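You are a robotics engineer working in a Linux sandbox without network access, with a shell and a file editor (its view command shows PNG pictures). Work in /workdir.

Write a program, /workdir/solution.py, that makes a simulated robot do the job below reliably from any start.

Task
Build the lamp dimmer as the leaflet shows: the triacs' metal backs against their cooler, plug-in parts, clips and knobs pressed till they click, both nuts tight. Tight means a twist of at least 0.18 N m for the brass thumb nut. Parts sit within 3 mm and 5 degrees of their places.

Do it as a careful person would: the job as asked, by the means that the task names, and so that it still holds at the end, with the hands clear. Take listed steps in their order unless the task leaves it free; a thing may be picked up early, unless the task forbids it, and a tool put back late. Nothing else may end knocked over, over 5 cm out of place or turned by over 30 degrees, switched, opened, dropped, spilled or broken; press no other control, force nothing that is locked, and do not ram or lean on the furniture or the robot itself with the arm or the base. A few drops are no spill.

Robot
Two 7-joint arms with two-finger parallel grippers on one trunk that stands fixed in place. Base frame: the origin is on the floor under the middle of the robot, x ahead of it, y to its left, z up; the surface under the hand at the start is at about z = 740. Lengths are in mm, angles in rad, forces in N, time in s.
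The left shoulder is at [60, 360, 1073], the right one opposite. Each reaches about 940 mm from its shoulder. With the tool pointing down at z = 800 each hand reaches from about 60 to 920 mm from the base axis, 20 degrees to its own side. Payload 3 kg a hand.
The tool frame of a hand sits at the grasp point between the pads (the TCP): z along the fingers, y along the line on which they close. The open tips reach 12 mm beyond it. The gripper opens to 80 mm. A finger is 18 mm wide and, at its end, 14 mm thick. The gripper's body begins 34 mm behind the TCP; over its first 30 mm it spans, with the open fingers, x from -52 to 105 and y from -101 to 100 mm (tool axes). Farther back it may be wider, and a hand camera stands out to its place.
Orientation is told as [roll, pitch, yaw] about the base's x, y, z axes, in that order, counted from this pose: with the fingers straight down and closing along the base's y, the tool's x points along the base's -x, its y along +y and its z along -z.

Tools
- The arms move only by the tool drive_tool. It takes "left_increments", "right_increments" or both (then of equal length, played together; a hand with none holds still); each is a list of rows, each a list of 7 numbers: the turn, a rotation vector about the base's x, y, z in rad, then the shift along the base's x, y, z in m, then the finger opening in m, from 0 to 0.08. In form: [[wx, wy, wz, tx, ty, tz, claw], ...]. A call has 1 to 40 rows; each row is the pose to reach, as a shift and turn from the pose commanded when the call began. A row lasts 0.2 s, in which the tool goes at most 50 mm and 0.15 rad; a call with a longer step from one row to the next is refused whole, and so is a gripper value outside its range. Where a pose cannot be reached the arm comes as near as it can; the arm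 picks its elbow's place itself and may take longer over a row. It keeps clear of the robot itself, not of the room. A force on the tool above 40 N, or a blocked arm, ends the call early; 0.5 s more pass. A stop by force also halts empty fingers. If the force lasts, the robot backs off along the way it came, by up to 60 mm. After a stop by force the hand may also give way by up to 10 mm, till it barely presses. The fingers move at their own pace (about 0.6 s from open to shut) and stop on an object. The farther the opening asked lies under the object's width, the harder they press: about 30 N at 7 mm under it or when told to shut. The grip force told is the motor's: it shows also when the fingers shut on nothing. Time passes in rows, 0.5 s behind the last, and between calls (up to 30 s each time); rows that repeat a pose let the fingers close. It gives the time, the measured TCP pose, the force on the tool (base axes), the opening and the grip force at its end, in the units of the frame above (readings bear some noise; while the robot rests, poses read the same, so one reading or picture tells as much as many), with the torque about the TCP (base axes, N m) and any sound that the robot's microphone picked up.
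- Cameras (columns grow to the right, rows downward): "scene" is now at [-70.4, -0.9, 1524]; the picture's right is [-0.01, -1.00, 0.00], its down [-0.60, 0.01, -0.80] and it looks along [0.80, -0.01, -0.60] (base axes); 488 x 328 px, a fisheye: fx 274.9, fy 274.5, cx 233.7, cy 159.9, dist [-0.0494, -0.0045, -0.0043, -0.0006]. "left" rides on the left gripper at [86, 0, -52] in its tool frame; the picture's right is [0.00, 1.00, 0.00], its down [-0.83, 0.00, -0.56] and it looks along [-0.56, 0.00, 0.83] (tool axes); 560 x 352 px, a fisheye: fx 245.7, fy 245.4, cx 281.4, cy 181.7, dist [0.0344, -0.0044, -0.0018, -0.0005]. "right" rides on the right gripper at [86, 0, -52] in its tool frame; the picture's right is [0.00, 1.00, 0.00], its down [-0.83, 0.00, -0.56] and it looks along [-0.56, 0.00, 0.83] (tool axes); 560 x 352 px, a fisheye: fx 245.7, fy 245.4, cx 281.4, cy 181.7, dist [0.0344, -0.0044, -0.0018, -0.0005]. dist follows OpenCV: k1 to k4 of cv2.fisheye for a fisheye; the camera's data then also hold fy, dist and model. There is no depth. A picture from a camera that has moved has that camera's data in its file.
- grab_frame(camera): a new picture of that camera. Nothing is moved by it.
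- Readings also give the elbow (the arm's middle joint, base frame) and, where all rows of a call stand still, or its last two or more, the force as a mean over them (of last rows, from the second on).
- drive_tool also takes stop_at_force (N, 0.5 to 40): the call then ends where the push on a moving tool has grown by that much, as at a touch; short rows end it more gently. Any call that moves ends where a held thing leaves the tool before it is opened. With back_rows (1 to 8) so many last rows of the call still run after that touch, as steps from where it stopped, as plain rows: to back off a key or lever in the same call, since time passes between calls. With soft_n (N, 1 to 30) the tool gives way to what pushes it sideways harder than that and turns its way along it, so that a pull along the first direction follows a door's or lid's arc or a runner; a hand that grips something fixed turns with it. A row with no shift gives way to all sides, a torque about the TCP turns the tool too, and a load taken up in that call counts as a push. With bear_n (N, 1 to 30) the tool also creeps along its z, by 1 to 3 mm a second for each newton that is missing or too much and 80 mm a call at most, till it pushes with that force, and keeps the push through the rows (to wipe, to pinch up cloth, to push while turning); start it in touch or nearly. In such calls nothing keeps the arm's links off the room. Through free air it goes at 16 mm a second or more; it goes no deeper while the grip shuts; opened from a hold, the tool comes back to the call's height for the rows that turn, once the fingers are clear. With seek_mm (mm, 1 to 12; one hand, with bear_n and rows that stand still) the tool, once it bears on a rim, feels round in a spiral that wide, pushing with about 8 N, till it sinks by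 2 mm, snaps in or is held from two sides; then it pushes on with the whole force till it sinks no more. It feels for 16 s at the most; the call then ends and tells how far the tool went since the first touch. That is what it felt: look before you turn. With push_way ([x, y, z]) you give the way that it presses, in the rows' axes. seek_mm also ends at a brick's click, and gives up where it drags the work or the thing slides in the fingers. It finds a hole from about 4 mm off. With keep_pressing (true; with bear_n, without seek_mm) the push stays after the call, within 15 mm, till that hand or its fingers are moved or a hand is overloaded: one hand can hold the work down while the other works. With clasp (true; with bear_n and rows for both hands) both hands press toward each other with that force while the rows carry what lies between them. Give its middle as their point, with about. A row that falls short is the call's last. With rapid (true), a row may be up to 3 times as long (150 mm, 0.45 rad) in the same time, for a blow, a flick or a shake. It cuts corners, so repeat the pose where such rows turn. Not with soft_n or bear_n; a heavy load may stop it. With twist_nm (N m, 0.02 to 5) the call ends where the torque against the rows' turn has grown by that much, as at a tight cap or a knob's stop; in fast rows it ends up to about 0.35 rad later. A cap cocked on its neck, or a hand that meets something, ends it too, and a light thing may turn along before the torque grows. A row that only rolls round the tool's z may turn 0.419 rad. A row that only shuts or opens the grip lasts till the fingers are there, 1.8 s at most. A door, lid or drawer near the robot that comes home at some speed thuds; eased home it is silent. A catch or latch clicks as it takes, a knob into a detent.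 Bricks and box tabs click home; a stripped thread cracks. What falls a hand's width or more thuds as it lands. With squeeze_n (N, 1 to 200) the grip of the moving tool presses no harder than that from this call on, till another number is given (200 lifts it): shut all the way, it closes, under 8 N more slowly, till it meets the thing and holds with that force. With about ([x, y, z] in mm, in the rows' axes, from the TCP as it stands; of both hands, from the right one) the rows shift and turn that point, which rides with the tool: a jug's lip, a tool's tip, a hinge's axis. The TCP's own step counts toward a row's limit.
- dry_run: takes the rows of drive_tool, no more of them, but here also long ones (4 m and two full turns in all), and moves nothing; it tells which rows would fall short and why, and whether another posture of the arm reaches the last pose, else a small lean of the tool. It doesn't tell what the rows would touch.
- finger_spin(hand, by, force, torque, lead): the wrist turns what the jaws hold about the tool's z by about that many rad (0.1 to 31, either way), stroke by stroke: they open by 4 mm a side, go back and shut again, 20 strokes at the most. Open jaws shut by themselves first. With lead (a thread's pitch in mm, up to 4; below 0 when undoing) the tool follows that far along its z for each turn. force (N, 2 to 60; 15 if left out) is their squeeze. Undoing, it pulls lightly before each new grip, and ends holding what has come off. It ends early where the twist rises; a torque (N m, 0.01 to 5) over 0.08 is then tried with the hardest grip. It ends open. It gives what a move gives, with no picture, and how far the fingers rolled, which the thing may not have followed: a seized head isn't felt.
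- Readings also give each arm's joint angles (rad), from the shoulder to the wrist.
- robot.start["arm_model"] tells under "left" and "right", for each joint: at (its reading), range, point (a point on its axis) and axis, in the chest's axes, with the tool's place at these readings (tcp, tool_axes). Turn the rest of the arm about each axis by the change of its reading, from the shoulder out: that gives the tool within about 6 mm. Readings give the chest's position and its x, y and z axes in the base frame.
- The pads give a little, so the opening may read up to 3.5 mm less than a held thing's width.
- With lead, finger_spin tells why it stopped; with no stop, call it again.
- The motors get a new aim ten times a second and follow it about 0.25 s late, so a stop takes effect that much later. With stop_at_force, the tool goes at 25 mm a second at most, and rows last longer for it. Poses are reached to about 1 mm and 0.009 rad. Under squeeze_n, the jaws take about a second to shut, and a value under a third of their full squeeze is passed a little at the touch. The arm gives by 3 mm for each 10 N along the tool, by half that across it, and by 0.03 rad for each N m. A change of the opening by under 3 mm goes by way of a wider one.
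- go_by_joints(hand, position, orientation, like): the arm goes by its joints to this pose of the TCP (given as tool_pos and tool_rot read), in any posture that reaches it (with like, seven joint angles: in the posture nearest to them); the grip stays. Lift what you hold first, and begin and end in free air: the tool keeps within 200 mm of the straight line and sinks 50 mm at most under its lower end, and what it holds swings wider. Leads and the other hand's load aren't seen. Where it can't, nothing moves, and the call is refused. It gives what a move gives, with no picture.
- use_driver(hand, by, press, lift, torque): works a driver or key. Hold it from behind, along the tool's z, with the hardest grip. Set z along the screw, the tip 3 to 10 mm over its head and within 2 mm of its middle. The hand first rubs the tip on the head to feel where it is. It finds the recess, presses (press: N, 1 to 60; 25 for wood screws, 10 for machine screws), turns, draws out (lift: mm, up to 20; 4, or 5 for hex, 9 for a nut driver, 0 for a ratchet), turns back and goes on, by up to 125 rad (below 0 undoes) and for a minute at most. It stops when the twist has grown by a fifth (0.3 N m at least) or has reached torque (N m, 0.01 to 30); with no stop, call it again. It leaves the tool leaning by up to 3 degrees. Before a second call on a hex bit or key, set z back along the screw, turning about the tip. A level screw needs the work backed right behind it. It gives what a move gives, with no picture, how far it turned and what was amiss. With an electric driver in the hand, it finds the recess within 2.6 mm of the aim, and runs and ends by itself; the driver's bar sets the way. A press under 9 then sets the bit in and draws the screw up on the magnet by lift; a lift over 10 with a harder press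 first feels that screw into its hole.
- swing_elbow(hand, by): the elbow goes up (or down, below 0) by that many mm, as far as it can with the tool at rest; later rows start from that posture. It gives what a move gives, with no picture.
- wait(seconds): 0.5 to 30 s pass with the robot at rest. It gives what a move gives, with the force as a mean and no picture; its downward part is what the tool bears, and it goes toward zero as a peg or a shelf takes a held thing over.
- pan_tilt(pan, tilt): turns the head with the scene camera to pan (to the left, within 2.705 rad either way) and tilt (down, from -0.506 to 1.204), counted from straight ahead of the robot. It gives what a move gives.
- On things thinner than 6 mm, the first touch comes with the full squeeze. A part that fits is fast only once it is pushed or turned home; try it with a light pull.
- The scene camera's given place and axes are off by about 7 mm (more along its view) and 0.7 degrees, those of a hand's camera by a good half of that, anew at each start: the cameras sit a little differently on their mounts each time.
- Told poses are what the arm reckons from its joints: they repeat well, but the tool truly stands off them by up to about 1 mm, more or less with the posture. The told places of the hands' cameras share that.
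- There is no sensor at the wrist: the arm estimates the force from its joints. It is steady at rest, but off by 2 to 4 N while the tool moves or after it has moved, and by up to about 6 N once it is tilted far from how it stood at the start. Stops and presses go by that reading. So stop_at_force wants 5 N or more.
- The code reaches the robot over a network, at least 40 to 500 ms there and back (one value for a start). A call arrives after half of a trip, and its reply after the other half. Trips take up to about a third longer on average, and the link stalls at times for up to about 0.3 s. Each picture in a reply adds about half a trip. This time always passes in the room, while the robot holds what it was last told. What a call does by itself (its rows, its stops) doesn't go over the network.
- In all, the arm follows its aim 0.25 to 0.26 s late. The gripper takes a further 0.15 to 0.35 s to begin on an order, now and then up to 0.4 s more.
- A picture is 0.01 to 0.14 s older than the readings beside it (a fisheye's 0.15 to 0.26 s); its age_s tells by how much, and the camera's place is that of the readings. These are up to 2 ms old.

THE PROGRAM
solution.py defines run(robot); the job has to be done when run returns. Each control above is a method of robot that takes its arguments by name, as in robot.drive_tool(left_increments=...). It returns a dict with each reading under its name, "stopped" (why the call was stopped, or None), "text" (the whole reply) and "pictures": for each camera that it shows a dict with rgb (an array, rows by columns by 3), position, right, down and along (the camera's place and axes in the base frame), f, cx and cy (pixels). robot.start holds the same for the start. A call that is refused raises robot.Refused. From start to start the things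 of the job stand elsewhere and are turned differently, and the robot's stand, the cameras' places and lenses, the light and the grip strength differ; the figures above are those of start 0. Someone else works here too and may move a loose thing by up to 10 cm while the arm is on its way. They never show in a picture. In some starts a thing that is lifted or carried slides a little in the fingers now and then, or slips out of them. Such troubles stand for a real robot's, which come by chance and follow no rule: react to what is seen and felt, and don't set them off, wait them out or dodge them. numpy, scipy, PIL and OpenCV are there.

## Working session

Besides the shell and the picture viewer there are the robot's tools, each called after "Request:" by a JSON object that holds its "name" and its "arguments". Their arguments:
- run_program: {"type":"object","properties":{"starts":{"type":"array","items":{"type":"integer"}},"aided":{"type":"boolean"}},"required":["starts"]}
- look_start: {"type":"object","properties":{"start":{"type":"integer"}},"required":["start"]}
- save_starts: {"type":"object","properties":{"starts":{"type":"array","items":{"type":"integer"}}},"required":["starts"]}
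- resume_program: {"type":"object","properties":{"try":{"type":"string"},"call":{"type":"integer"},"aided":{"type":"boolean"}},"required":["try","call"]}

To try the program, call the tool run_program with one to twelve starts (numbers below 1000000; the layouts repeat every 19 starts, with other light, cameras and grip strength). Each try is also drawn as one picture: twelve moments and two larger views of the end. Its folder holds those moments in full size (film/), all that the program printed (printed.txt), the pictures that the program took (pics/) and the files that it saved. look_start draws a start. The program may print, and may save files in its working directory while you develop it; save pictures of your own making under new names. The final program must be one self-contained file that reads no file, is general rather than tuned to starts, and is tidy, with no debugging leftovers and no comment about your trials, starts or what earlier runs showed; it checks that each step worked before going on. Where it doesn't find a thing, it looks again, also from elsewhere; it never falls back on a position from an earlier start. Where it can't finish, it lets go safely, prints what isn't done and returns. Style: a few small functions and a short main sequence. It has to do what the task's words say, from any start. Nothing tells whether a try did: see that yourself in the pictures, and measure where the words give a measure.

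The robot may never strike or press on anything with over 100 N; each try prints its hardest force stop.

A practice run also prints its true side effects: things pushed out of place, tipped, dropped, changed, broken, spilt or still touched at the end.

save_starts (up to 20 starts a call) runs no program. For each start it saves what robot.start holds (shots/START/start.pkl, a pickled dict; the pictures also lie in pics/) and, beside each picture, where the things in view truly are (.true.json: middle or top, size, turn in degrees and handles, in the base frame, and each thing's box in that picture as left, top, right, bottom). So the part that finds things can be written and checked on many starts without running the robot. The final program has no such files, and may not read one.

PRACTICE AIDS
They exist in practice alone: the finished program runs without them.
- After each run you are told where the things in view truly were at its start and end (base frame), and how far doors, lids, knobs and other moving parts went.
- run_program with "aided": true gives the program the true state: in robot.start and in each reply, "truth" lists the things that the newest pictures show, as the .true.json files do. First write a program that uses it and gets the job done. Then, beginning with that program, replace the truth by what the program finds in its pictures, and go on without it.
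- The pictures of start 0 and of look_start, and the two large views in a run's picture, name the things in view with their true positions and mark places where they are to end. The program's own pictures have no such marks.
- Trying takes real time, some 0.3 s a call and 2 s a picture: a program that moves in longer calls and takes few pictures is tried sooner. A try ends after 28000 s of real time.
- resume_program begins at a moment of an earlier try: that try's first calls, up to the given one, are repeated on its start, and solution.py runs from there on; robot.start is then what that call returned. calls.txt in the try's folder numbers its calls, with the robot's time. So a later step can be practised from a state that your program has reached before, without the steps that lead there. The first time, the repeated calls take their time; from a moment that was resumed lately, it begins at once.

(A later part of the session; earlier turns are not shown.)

View /workdir/tmp/all0.png

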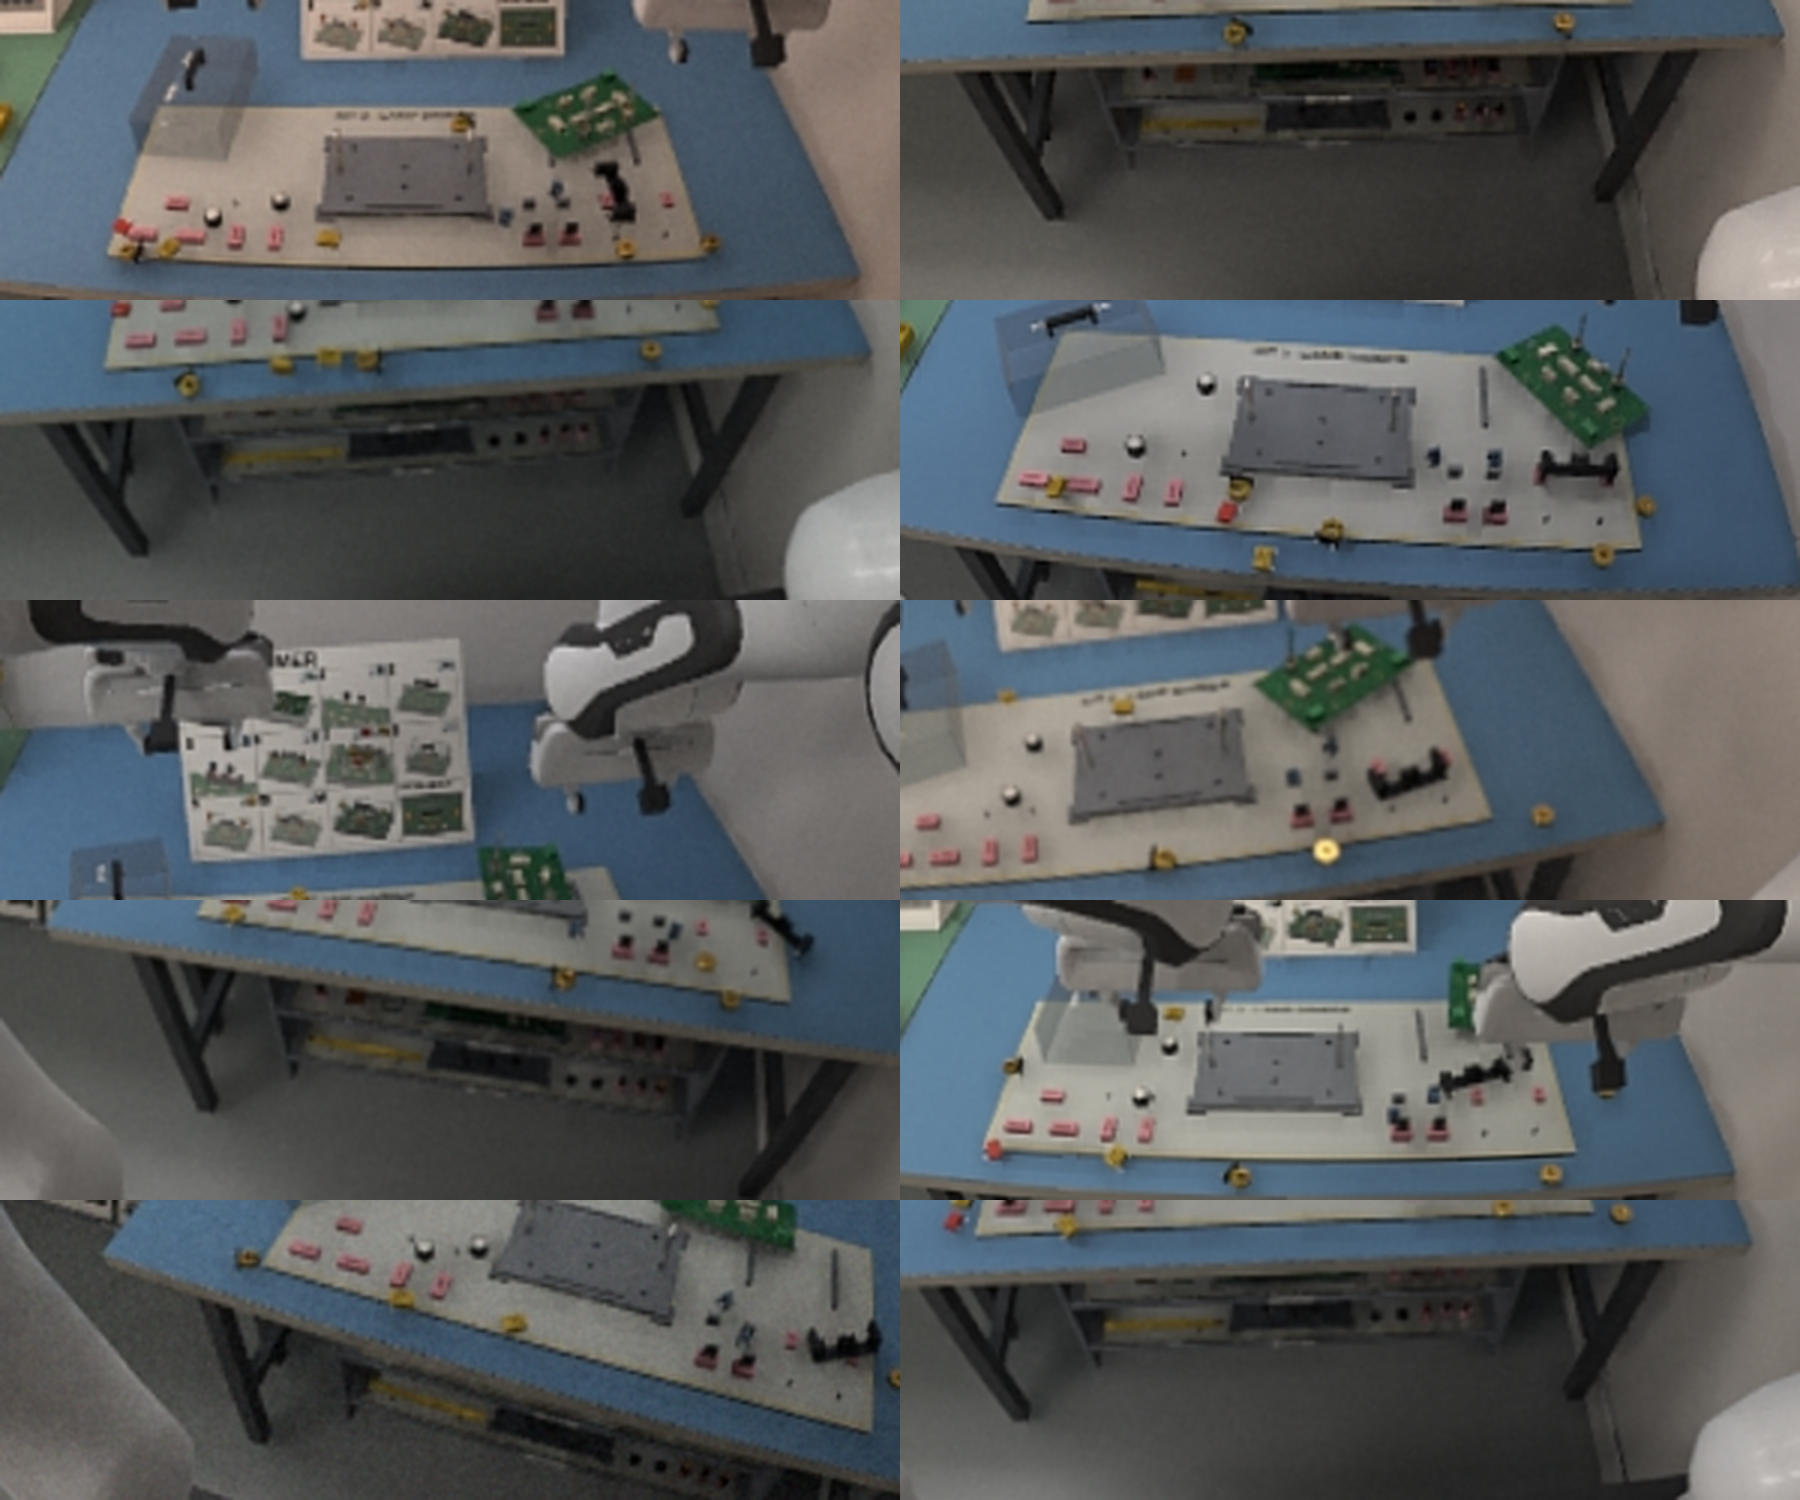

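```bash
cd /workdir; mkdir -p dev; cat > dev/util.py <<'EOF'
import json, numpy as np, cv2, pickle
from PIL import Image
def load(path):
    p=json.load(open(path+'.json')); p={k:(np.array(v) if isinstance(v,list) else v) for k,v in p.items()}
    p['rgb']=np.array(Image.open(path+'.png').convert('RGB')); return p
def camR(p):
    R=np.array([p['right'],p['down'],p['along']],float).T
    u,_,vt=np.linalg.svd(R); return u@vt
def project(p,X):
    c=(np.asarray(X,float)-p['position'])@camR(p)
    r=np.hypot(c[...,0],c[...,1]); th=np.arctan2(r,c[...,2]); k=p['dist']; t2=th*th
    d=th*(1+t2*(k[0]+t2*(k[1]+t2*(k[2]+t2*k[3]))))/np.maximum(r,1e-9)
    return np.stack([p['cx']+p['f']*d*c[...,0],p['cy']+p['fy']*d*c[...,1]],-1)
def ray(p,uv):
    uv=np.asarray(uv,float); a=(uv[...,0]-p['cx'])/p['f']; b=(uv[...,1]-p['cy'])/p['fy']
    d=np.hypot(a,b); th=d.copy(); k=p['dist']
    for _ in range(8):
        t2=th*th; th=d/(1+t2*(k[0]+t2*(k[1]+t2*(k[2]+t2*k[3]))))
    s=np.sin(th)/np.maximum(d,1e-9)
    return np.stack([a*s,b*s,np.cos(th)],-1)@camR(p).T
def onz(p,uv,z):
    r=ray(p,uv); return p['position']+r*((z-p['position'][2])/r[...,2:3])
def tri(obs):
    A=np.zeros((3,3)); b=np.zeros(3)
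    for p,uv in obs:
        r=ray(p,uv); M=np.eye(3)-np.outer(r,r); A+=M; b+=M@p['position']
    X=np.linalg.solve(A,b); return X,[np.round(project(p,X)-uv,1) for p,uv in obs]
def plane_view(p,o,ex,ey,w,h,res):
    u,v=np.meshgrid(np.arange(int(w/res))*res,np.arange(int(h/res))*res)
    X=np.asarray(o,float)+u[...,None]*np.asarray(ex,float)+v[...,None]*np.asarray(ey,float)
    m=project(p,X).astype(np.float32)
    return cv2.remap(p['rgb'],m[...,0],m[...,1],cv2.INTER_CUBIC)
def save(path,im,s=1):
    if s!=1: im=cv2.resize(im,None,fx=s,fy=s,interpolation=cv2.INTER_CUBIC)
    Image.fromarray(im).save(path)
def sheet(ims,cols):
    h=max(i.shape[0] for i in ims); w=max(i.shape[1] for i in ims); rows=-(-len(ims)//cols)
    W=np.zeros((rows*h,cols*w,3),np.uint8)
    for k,i in enumerate(ims): W[k//cols*h:k//cols*h+i.shape[0],k%cols*w:k%cols*w+i.shape[1]]=i
    return W
EOF
python3 -c "
import sys; sys.path.insert(0,'dev')
from util import *
S,L,R=[load('shots/0/pics/000_'+c) for c in ('scene','left','right')]
print(tri([(S,(573/3,477/3)),(L,(805/3,724/3)),(R,(1353/3,757/3))]))
print(tri([(S,(834/3,473/3)),(L,(337/3,704/3)),(R,(924/3,797/3))]))
X=tri([(S,(573/3,477/3)),(L,(805/3,724/3)),(R,(1353/3,757/3))])[0]
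for z in (950,1000,1050): print(onz(S,(571/3,290/3),z),onz(S,(835/3,288/3),z))
print(onz(L,(1207/3,114/3),748),onz(R,(725/3,249/3),748),onz(R,(759/3,690/3),748),onz(L,(1122/3,592/3),748))
"

```

```text
(array([988.12022201, 190.02756607, 737.406027  ]), [array([ 1.1, -0.2]), array([ 1.9, -1.1]), array([0.5, 0.4])])
(array([ 998.7209317 , -236.36066874,  735.16751598]), [array([ 1.8, -0.3]), array([ 1.3, -0.7]), array([2.2, 0.4])])
[1249.19954713  213.99901172  950.        ] [1254.23986208 -249.07691259  950.        ]
[1134.25185138  195.27958561 1000.        ] [1138.85311451 -227.45871463 1000.        ]
[1019.30415564  176.5601595  1050.        ] [1023.46636695 -205.84051666 1050.        ]
[560.04105334 395.75202343 748.        ] [ 551.99702107 -369.38187787  748.        ] [ 852.33014276 -370.39388727  748.        ] [857.18330623 399.4521574  748.        ]
```

```bash
cd /workdir; cat > dev/rob0.py <<'EOF'
import numpy as np
from scipy.spatial.transform import Rotation as Rot
R0=np.diag([-1.,1.,-1.])
CAM_T=np.array([86.,0,-52]); 
CAM_R=np.array([[0,1,0],[-0.827,0,-0.562],[-0.562,0,0.827]]).T
def rot(ax,deg): return Rot.from_euler(ax,deg,degrees=True).as_matrix()
def down(yaw=0,pitch=0,roll=0): return rot('z',yaw)@rot('y',pitch)@rot('x',roll)@R0
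class Arm:
    def __init__(s,robot,side):
        s.robot=robot; s.side=side; s.read(robot.start); s.p=s.mp.copy(); s.R=s.mR.copy(); s.w=robot.start[side+'_width']
    def read(s,r):
        s.r=r; s.mp=np.array(r[s.side+'_tool_pos']); s.mR=Rot.from_euler('xyz',r[s.side+'_tool_rot']).as_matrix()@R0
    def move(s,p=None,R=None,w=None,step=45,rstep=0.14,hold=0,**kw):
        p=s.p if p is None else np.array(p,float); R=s.R if R is None else R; w=s.w if w is None else w
        rv=Rot.from_matrix(R@s.R.T).as_rotvec(); d=p-s.p
        n=int(max(1,np.ceil(np.linalg.norm(d)/step),np.ceil(np.linalg.norm(rv)/rstep)))
        rows=[[*(rv*k/n),*(d*k/n/1000),w/1000] for k in range(1,n+1)]; rows+=[rows[-1]]*hold
        r=s.robot.drive_tool(**{s.side+'_increments':[[float(v) for v in x] for x in rows]},**kw)
        s.read(r); s.w=w
        if r['stopped']: print('STOP',r['stopped']); s.p=s.mp.copy(); s.R=s.mR.copy()
        else: s.p=p; s.R=R
        return r
    def cam_at(s,pos,R):
        return s.move(np.array(pos)-R@CAM_T,R,hold=2)
EOF
cat > solution.py <<'EOF'
import sys,os
print(os.getcwd(), os.listdir('.'), __file__)
EOF
cat dev/rob0.py >> solution.py
cat >> solution.py <<'EOF'
def run(robot):
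    L=Arm(robot,'left'); Rr=Arm(robot,'right')
    r=Rr.move([450,-350,1050])
    print(r['text'], r.keys(), r['pictures'].keys())
    o=np.array([843.,25,740]); up=np.array([np.sin(.35),0,np.cos(.35)]); n=np.array([-np.cos(.35),0,np.sin(.35)])
    R=down(0,-36)
    for j,v in enumerate([235,140,55]):
        R=down(0,-36 if j<2 else -20)
        for u in ([157,52,-52,-157] if j%2==0 else [-157,-52,52,157]):
            c=o+up*v+np.array([0,u,0])+n*125+(np.array([0,0,35]) if j==2 else 0)
            r=L.cam_at(c,R)
            print(L.mp-L.p, r['pictures'].keys(), r['time'])
    r=robot.grab_frame(camera='left'); print(r['text'], r.keys())
EOF
```

```text
(no output)
```

Request:
{"name": "run_program", "arguments": {"starts": [18]}}

```text
start 18: the program ran to its end; ended at 22 s after 14 calls; force stops 0; side effects: dimmer leaflet is still touched; picture: runs/002_start18/film.png
truly, at the start (base frame, mm): dimmer board middle [632.0, -249.0, 795.0], turned 67.0 degrees; triac cooler middle [501.0, -240.0, 771.0], turned -90.0 degrees; dimmer cover middle [617.0, 325.0, 794.0], turned -90.0 degrees; power triac middle [440.0, -95.0, 766.0], turned -90.0 degrees; power triac middle [440.0, -140.0, 766.0], turned -90.0 degrees; spring clip middle [547.0, -109.0, 761.0], turned 139.0 degrees; spring clip middle [499.0, -174.0, 761.0], turned -179.0 degrees; ring choke middle [401.0, 201.0, 753.0], turned 6.0 degrees; ring choke middle [700.0, 77.0, 755.0], turned 43.0 degrees; mains capacitor middle [453.0, 479.0, 745.0], turned -41.0 degrees; mains capacitor middle [524.0, 481.0, 745.0], turned 119.0 degrees; plug-in fuse middle [446.0, 396.0, 764.0], turned 31.0 degrees; brass thumb nut middle [448.0, -251.0, 755.0], turned -53.0 degrees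; brass thumb nut middle [452.0, -325.0, 749.0], turned 54.0 degrees; dimmer knob middle [519.0, 207.0, 756.0], turned -118.0 degrees; dimmer knob middle [517.0, 310.0, 756.0], turned 75.0 degrees
truly, at the end (base frame, mm): dimmer board middle [632.0, -249.0, 795.0], turned 67.0 degrees; triac cooler middle [501.0, -240.0, 771.0], turned -90.0 degrees; dimmer cover middle [617.0, 325.0, 794.0], turned -90.0 degrees; power triac middle [440.0, -95.0, 766.0], turned -90.0 degrees; power triac middle [440.0, -140.0, 766.0], turned -90.0 degrees; spring clip middle [547.0, -109.0, 761.0], turned 139.0 degrees; spring clip middle [499.0, -174.0, 761.0], turned -179.0 degrees; ring choke middle [401.0, 201.0, 753.0], turned 6.0 degrees; ring choke middle [700.0, 77.0, 755.0], turned 43.0 degrees; mains capacitor middle [524.0, 481.0, 745.0], turned 119.0 degrees; brass thumb nut middle [448.0, -251.0, 755.0], turned -53.0 degrees; brass thumb nut middle [452.0, -325.0, 749.0], turned 54.0 degrees; dimmer knob middle [519.0, 207.0, 756.0], turned -118.0 degrees; dimmer knob middle [517.0, 310.0, 756.0], turned 75.0 degrees; leaflet middle [917.0, 152.0, 873.0], turned -98.0 degrees; dimmer base middle [555.0, 65.0, 792.0], turned -90.0 degrees
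/workdir/runs/002_start18 ['.link', 'solution.py', 'printed.txt', 'pics'] solution.py
time: 2.4
left_tool_pos: [582.1, 219.5, 1048.6]
left_tool_rot: [0.0, -0.002, 0.0]
left_ft_force: [-0.6, -0.4, -0.9]
left_wrist_torque: [0.06, 0.01, -0.04]
left_width: 79.9
left_grip_force: 0.1
left_joint angles: [0.162, 0.002, 0.099, 2.128, 0.0, 1.012, 0.264]
left_elbow: [140.0, 338.2, 1389.0]
right_tool_pos: [451.1, -350.0, 1049.8]
right_tool_rot: [0.0, 0.0, 0.002]
right_ft_force: [0.6, 0.6, 0.6]
right_wrist_torque: [-0.09, 0.43, 0.11]
right_width: 79.9
right_grip_force: 0.0
right_joint angles: [0.105, -0.457, -0.075, 2.592, -0.04, 1.007, 0.056]
right_elbow: [-4.9, -372.9, 1393.1]
right joints allow a turn about the tool's z of: [2.967, -4.538]
chest position: [-0.1, -0.1, 1073.1]
chest axes: [[1.0, 0.0, 0.0], [0.0, 1.0, 0.0], [0.0, 0.0, 1.0]]
head pan, tilt: [0.178, 0.908] dict_keys(['stopped', 'text', 'time', 'left_tool_pos', 'left_tool_rot', 'left_ft_force', 'left_wrist_torque', 'left_width', 'left_grip_force', 'left_joint angles', 'left_elbow', 'right_tool_pos', 'right_tool_rot', 'right_ft_force', 'right_wrist_torque', 'right_width', 'right_grip_force', 'right_joint angles', 'right_elbow', "right joints allow a turn about the tool's z of", 'chest position', 'chest axes', 'head pan, tilt', 'pictures']) dict_keys([])
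[-0.39969028  0.         -0.69546144] dict_keys([]) 5.0
[-0.09969028 -0.2         0.30453856] dict_keys([]) 6.7
[-5.99690282e-01  6.98000000e+01  4.53855928e-03] dict_keys([]) 7.8
[ -2.19969028 171.          -0.59546144] dict_keys([]) 8.6
[-2.42439857e+00  1.70800000e+02  4.49462798e-02] dict_keys([]) 10.4
[-2.22439857e+00  1.71300000e+02 -5.50537202e-02] dict_keys([]) 12.1
[-2.32439857e+00  1.70800000e+02 -5.50537202e-02] dict_keys([]) 13.7
[ -2.62439857 171.1         -0.45505372] dict_keys([]) 15.4
[ -1.93640314 171.2         -0.47744118] dict_keys([]) 16.8
[ -2.23640314 170.7         -0.37744118] dict_keys([]) 18.5
[ -2.23640314 171.2         -0.67744118] dict_keys([]) 20.1
[ -2.83640314 171.2          0.42255882] dict_keys([]) 21.8
taken dict_keys(['stopped', 'text', 'taken', 'pictures'])
```

View /workdir/runs/002_start18/film.png

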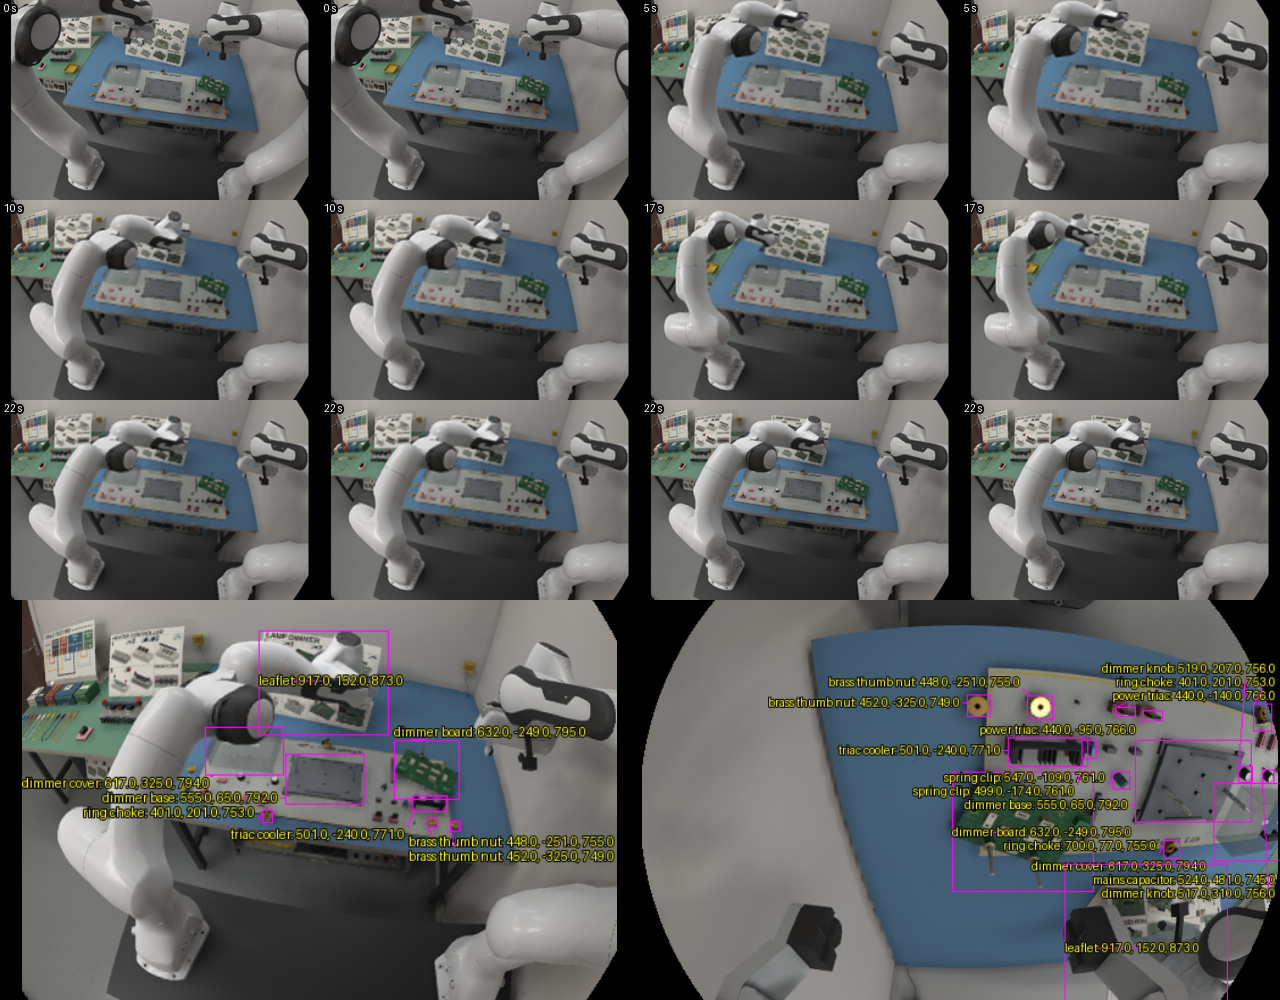

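```bash
cd /workdir; ls runs runs/002_start18 runs/002_start18/*/; cat runs/002_start18/calls.txt | cut -c1-250
```

```text
runs:
002_start18

runs/002_start18:
calls.txt
film
film.png
pics
printed.txt
solution.py

runs/002_start18/film/:
00_0s.png
01_0s.png
02_5s.png
03_5s.png
04_10s.png
05_10s.png
06_17s.png
07_17s.png
08_22s.png
09_22s.png
10_22s.png
11_22s.png

runs/002_start18/pics/:
000_left.json
000_left.png
000_right.json
000_right.png
000_scene.json
000_scene.png
017_left.json
017_left.png
1 2.4 s drive_tool
2 5.0 s drive_tool
3 6.7 s drive_tool
4 7.8 s drive_tool
5 8.6 s drive_tool
6 10.4 s drive_tool
7 12.1 s drive_tool
8 13.7 s drive_tool
9 15.4 s drive_tool
10 16.8 s drive_tool
11 18.5 s drive_tool
12 20.1 s drive_tool
13 21.8 s drive_tool
14 21.9 s grab_frame
```

```bash
cd /workdir; python3 -c "
import sys; sys.path.insert(0,'dev')
from util import *
S,L,R=[load('shots/18/pics/000_'+c) for c in ('scene','left','right')]
E=load('runs/002_start18/pics/017_left')
save('tmp/a.png',sheet([S['rgb'],L['rgb'],R['rgb'],E['rgb']],2),1.5)
"

```

```text
(no output)
```

View /workdir/tmp/a.png

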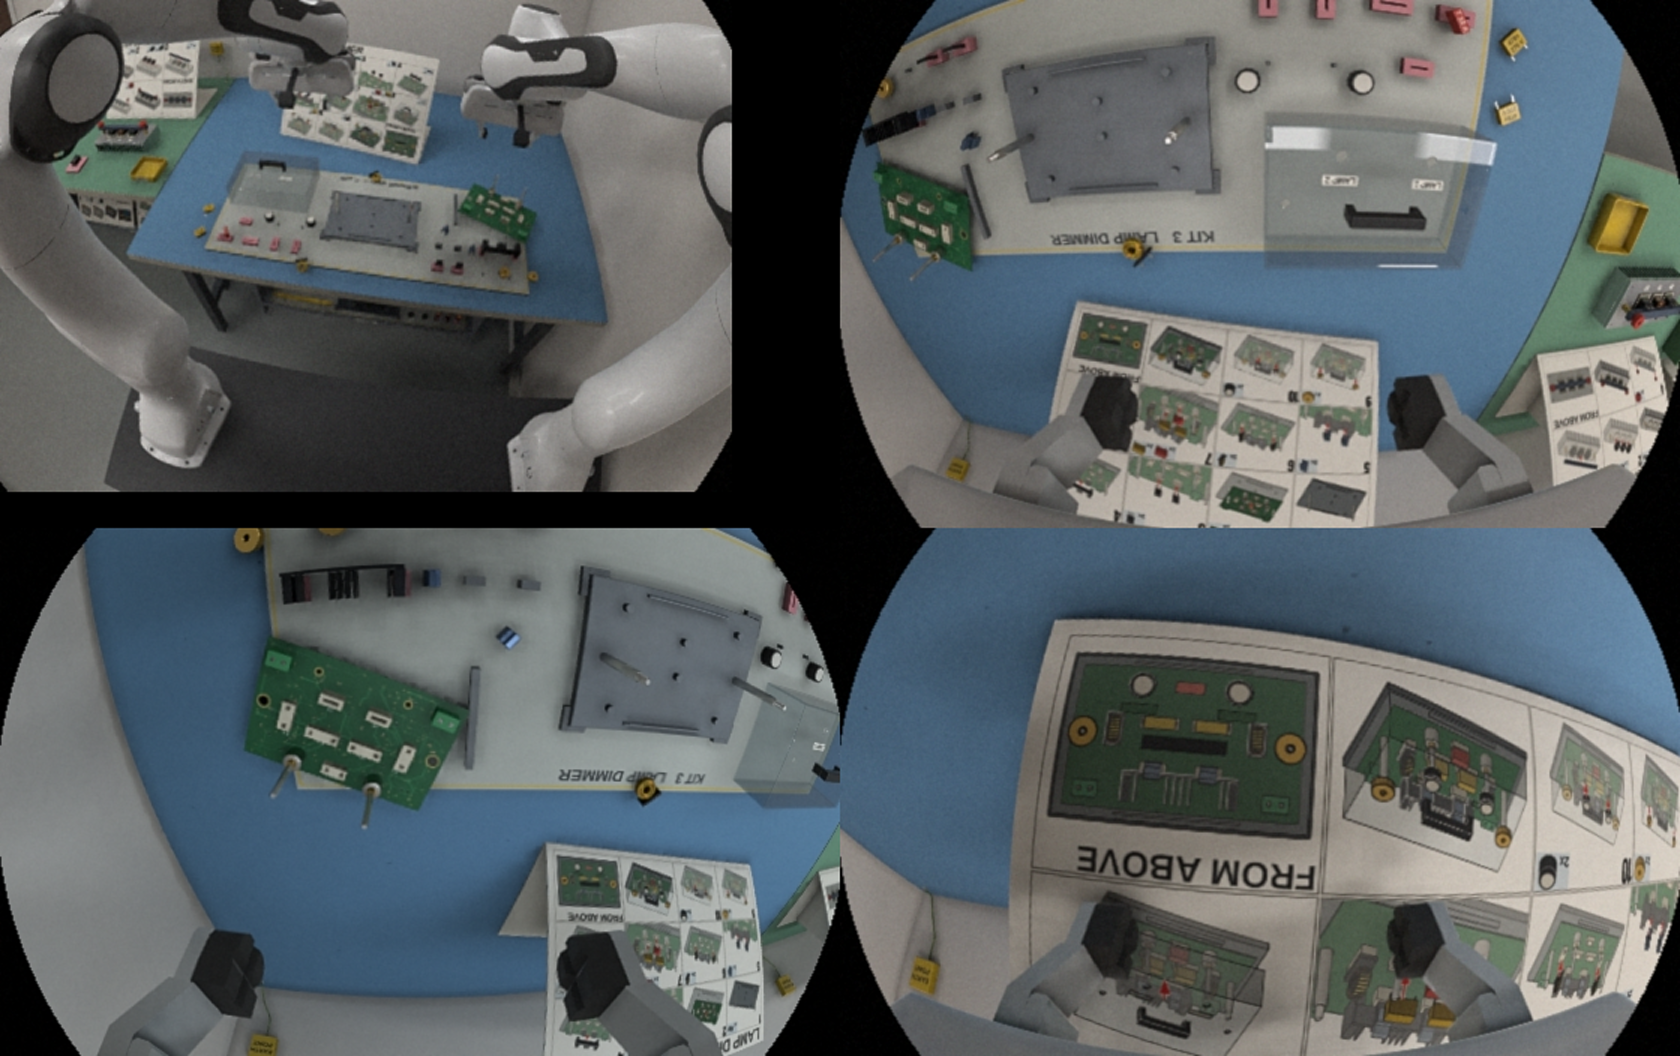

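```bash
cd /workdir; python3 -c "
import sys; sys.path.insert(0,'dev')
from util import *
S,L,R=[load('shots/18/pics/000_'+c) for c in ('scene','left','right')]
print(onz(L,(236/1.5,301/1.5),740),onz(L,(538/1.5,342/1.5),740),onz(R,(546/1.5,(843-528)/1.5),740),onz(R,(750/1.5,(864-528)/1.5),740))
"
cat dev/rob0.py > solution.py
cat >> solution.py <<'EOF'
def run(robot):
    L=Arm(robot,'left'); Rr=Arm(robot,'right')
    r=Rr.move([450,-350,1050])
    Z=rot('z',-8)
    o=np.array([838.,163,740]); up=Z@np.array([np.sin(.35),0,np.cos(.35)]); n=Z@np.array([-np.cos(.35),0,np.sin(.35)])
    for j,v in enumerate([235,140,55]):
        R=down(-8,-36 if j<2 else -20)
        for u in ([157,52,-52,-157] if j%2==0 else [-157,-52,52,157]):
            c=o+up*v+Z@np.array([0,u,0])+n*135+(np.array([0,0,35]) if j==2 else 0)
            r=L.cam_at(c,R)
            print((L.mp-L.p).round(1), r['time'])
            if np.linalg.norm(L.mp-L.p)>5: print(r['text']); L.p=L.mp; L.R=L.mR
            robot.grab_frame(camera='left')
    L.move([600,200,1000],down())
EOF
```

```text
[785.82609356 -33.1120764  740.        ] [860.20223613 383.17013334 740.        ] [793.96276933 -27.92597226 740.        ] [869.31822198 408.50343226 740.        ]
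```

Request:
{"name": "run_program", "arguments": {"starts": [18]}}

```text
start 18: the program ran to its end; ended at 27 s after 26 calls; force stops 0; side effects: none; picture: runs/003_start18/film.png
truly, at the start (base frame, mm): dimmer board middle [632.0, -249.0, 795.0], turned 67.0 degrees; triac cooler middle [501.0, -240.0, 771.0], turned -90.0 degrees; dimmer cover middle [617.0, 325.0, 794.0], turned -90.0 degrees; power triac middle [440.0, -95.0, 766.0], turned -90.0 degrees; power triac middle [440.0, -140.0, 766.0], turned -90.0 degrees; spring clip middle [547.0, -109.0, 761.0], turned 139.0 degrees; spring clip middle [499.0, -174.0, 761.0], turned -179.0 degrees; ring choke middle [401.0, 201.0, 753.0], turned 6.0 degrees; ring choke middle [700.0, 77.0, 755.0], turned 43.0 degrees; mains capacitor middle [453.0, 479.0, 745.0], turned -41.0 degrees; mains capacitor middle [524.0, 481.0, 745.0], turned 119.0 degrees; plug-in fuse middle [446.0, 396.0, 764.0], turned 31.0 degrees; brass thumb nut middle [448.0, -251.0, 755.0], turned -53.0 degrees; brass thumb nut middle [452.0, -325.0, 749.0], turned 54.0 degrees; dimmer knob middle [519.0, 207.0, 756.0], turned -118.0 degrees; dimmer knob middle [517.0, 310.0, 756.0], turned 75.0 degrees
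truly, at the end (base frame, mm): dimmer board middle [632.0, -249.0, 795.0], turned 67.0 degrees; triac cooler middle [501.0, -240.0, 771.0], turned -90.0 degrees; dimmer cover middle [617.0, 325.0, 794.0], turned -90.0 degrees; power triac middle [440.0, -95.0, 766.0], turned -90.0 degrees; power triac middle [440.0, -140.0, 766.0], turned -90.0 degrees; spring clip middle [547.0, -109.0, 761.0], turned 139.0 degrees; spring clip middle [499.0, -174.0, 761.0], turned -179.0 degrees; ring choke middle [401.0, 201.0, 753.0], turned 6.0 degrees; ring choke middle [700.0, 77.0, 755.0], turned 43.0 degrees; mains capacitor middle [524.0, 481.0, 745.0], turned 119.0 degrees; brass thumb nut middle [448.0, -251.0, 755.0], turned -53.0 degrees; brass thumb nut middle [452.0, -325.0, 749.0], turned 54.0 degrees; dimmer knob middle [519.0, 207.0, 756.0], turned -118.0 degrees; dimmer knob middle [517.0, 310.0, 756.0], turned 75.0 degrees; dimmer base middle [555.0, 65.0, 792.0], turned -90.0 degrees; dimmer kitting board middle [555.0, 65.0, 752.0], turned -90.0 degrees
[-0.4  0.4 -0.2] 4.4
[ 0.1 -0.2 -0.2] 6.2
[-0.  -0.7  0.1] 8.1
[ 0.1  0.3 -0. ] 9.9
[-0.2 -0.2  0.1] 11.8
[-0.6 -0.6  0.3] 13.6
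[-0.3 -0.   0. ] 15.5
[-0.1 -0.2 -0.1] 17.3
[-0.1 -0.1 -0.2] 18.9
[ 0.4 -0.4 -0. ] 20.8
[-0.4 -0.5  0.2] 22.6
[-0.3 -0.  -0.4] 24.5
```

```bash
cd /workdir; ls runs/003_start18/pics | tr '\n' ' '; python3 -c "
import sys,glob; sys.path.insert(0,'dev')
from util import *
from scipy.spatial.transform import Rotation as Rot
fs=sorted(glob.glob('runs/003_start18/pics/*_left.png'))[1:]
Z=Rot.from_euler('z',-8,degrees=True).as_matrix()
o=np.array([838.,163,740]); up=Z@np.array([np.sin(.35),0,np.cos(.35)]); ey=Z@np.array([0,1,0])
ims=[];k=0
for j,v in enumerate([235,140,55]):
    row=[]
    for u in ([157,52,-52,-157] if j%2==0 else [-157,-52,52,157]):
        p=load(fs[k][:-4]);k+=1
        row.append(plane_view(p,o+up*(v+55)+ey*(u+85),-ey,-up,140,120,0.17))
    ims+=row if j%2==0 else row[::-1]
for k in range(3): save(f'tmp/leaf{k}.png',sheet(ims[4*k:4*k+4],2))
"

```

```text
000_left.json 000_left.png 000_right.json 000_right.png 000_scene.json 000_scene.png 003_left.json 003_left.png 006_left.json 006_left.png 008_left.json 008_left.png 010_left.json 010_left.png 013_left.json 013_left.png 015_left.json 015_left.png 017_left.json 017_left.png 020_left.json 020_left.png 022_left.json 022_left.png 024_left.json 024_left.png 027_left.json 027_left.png 029_left.json 029_left.png 
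```

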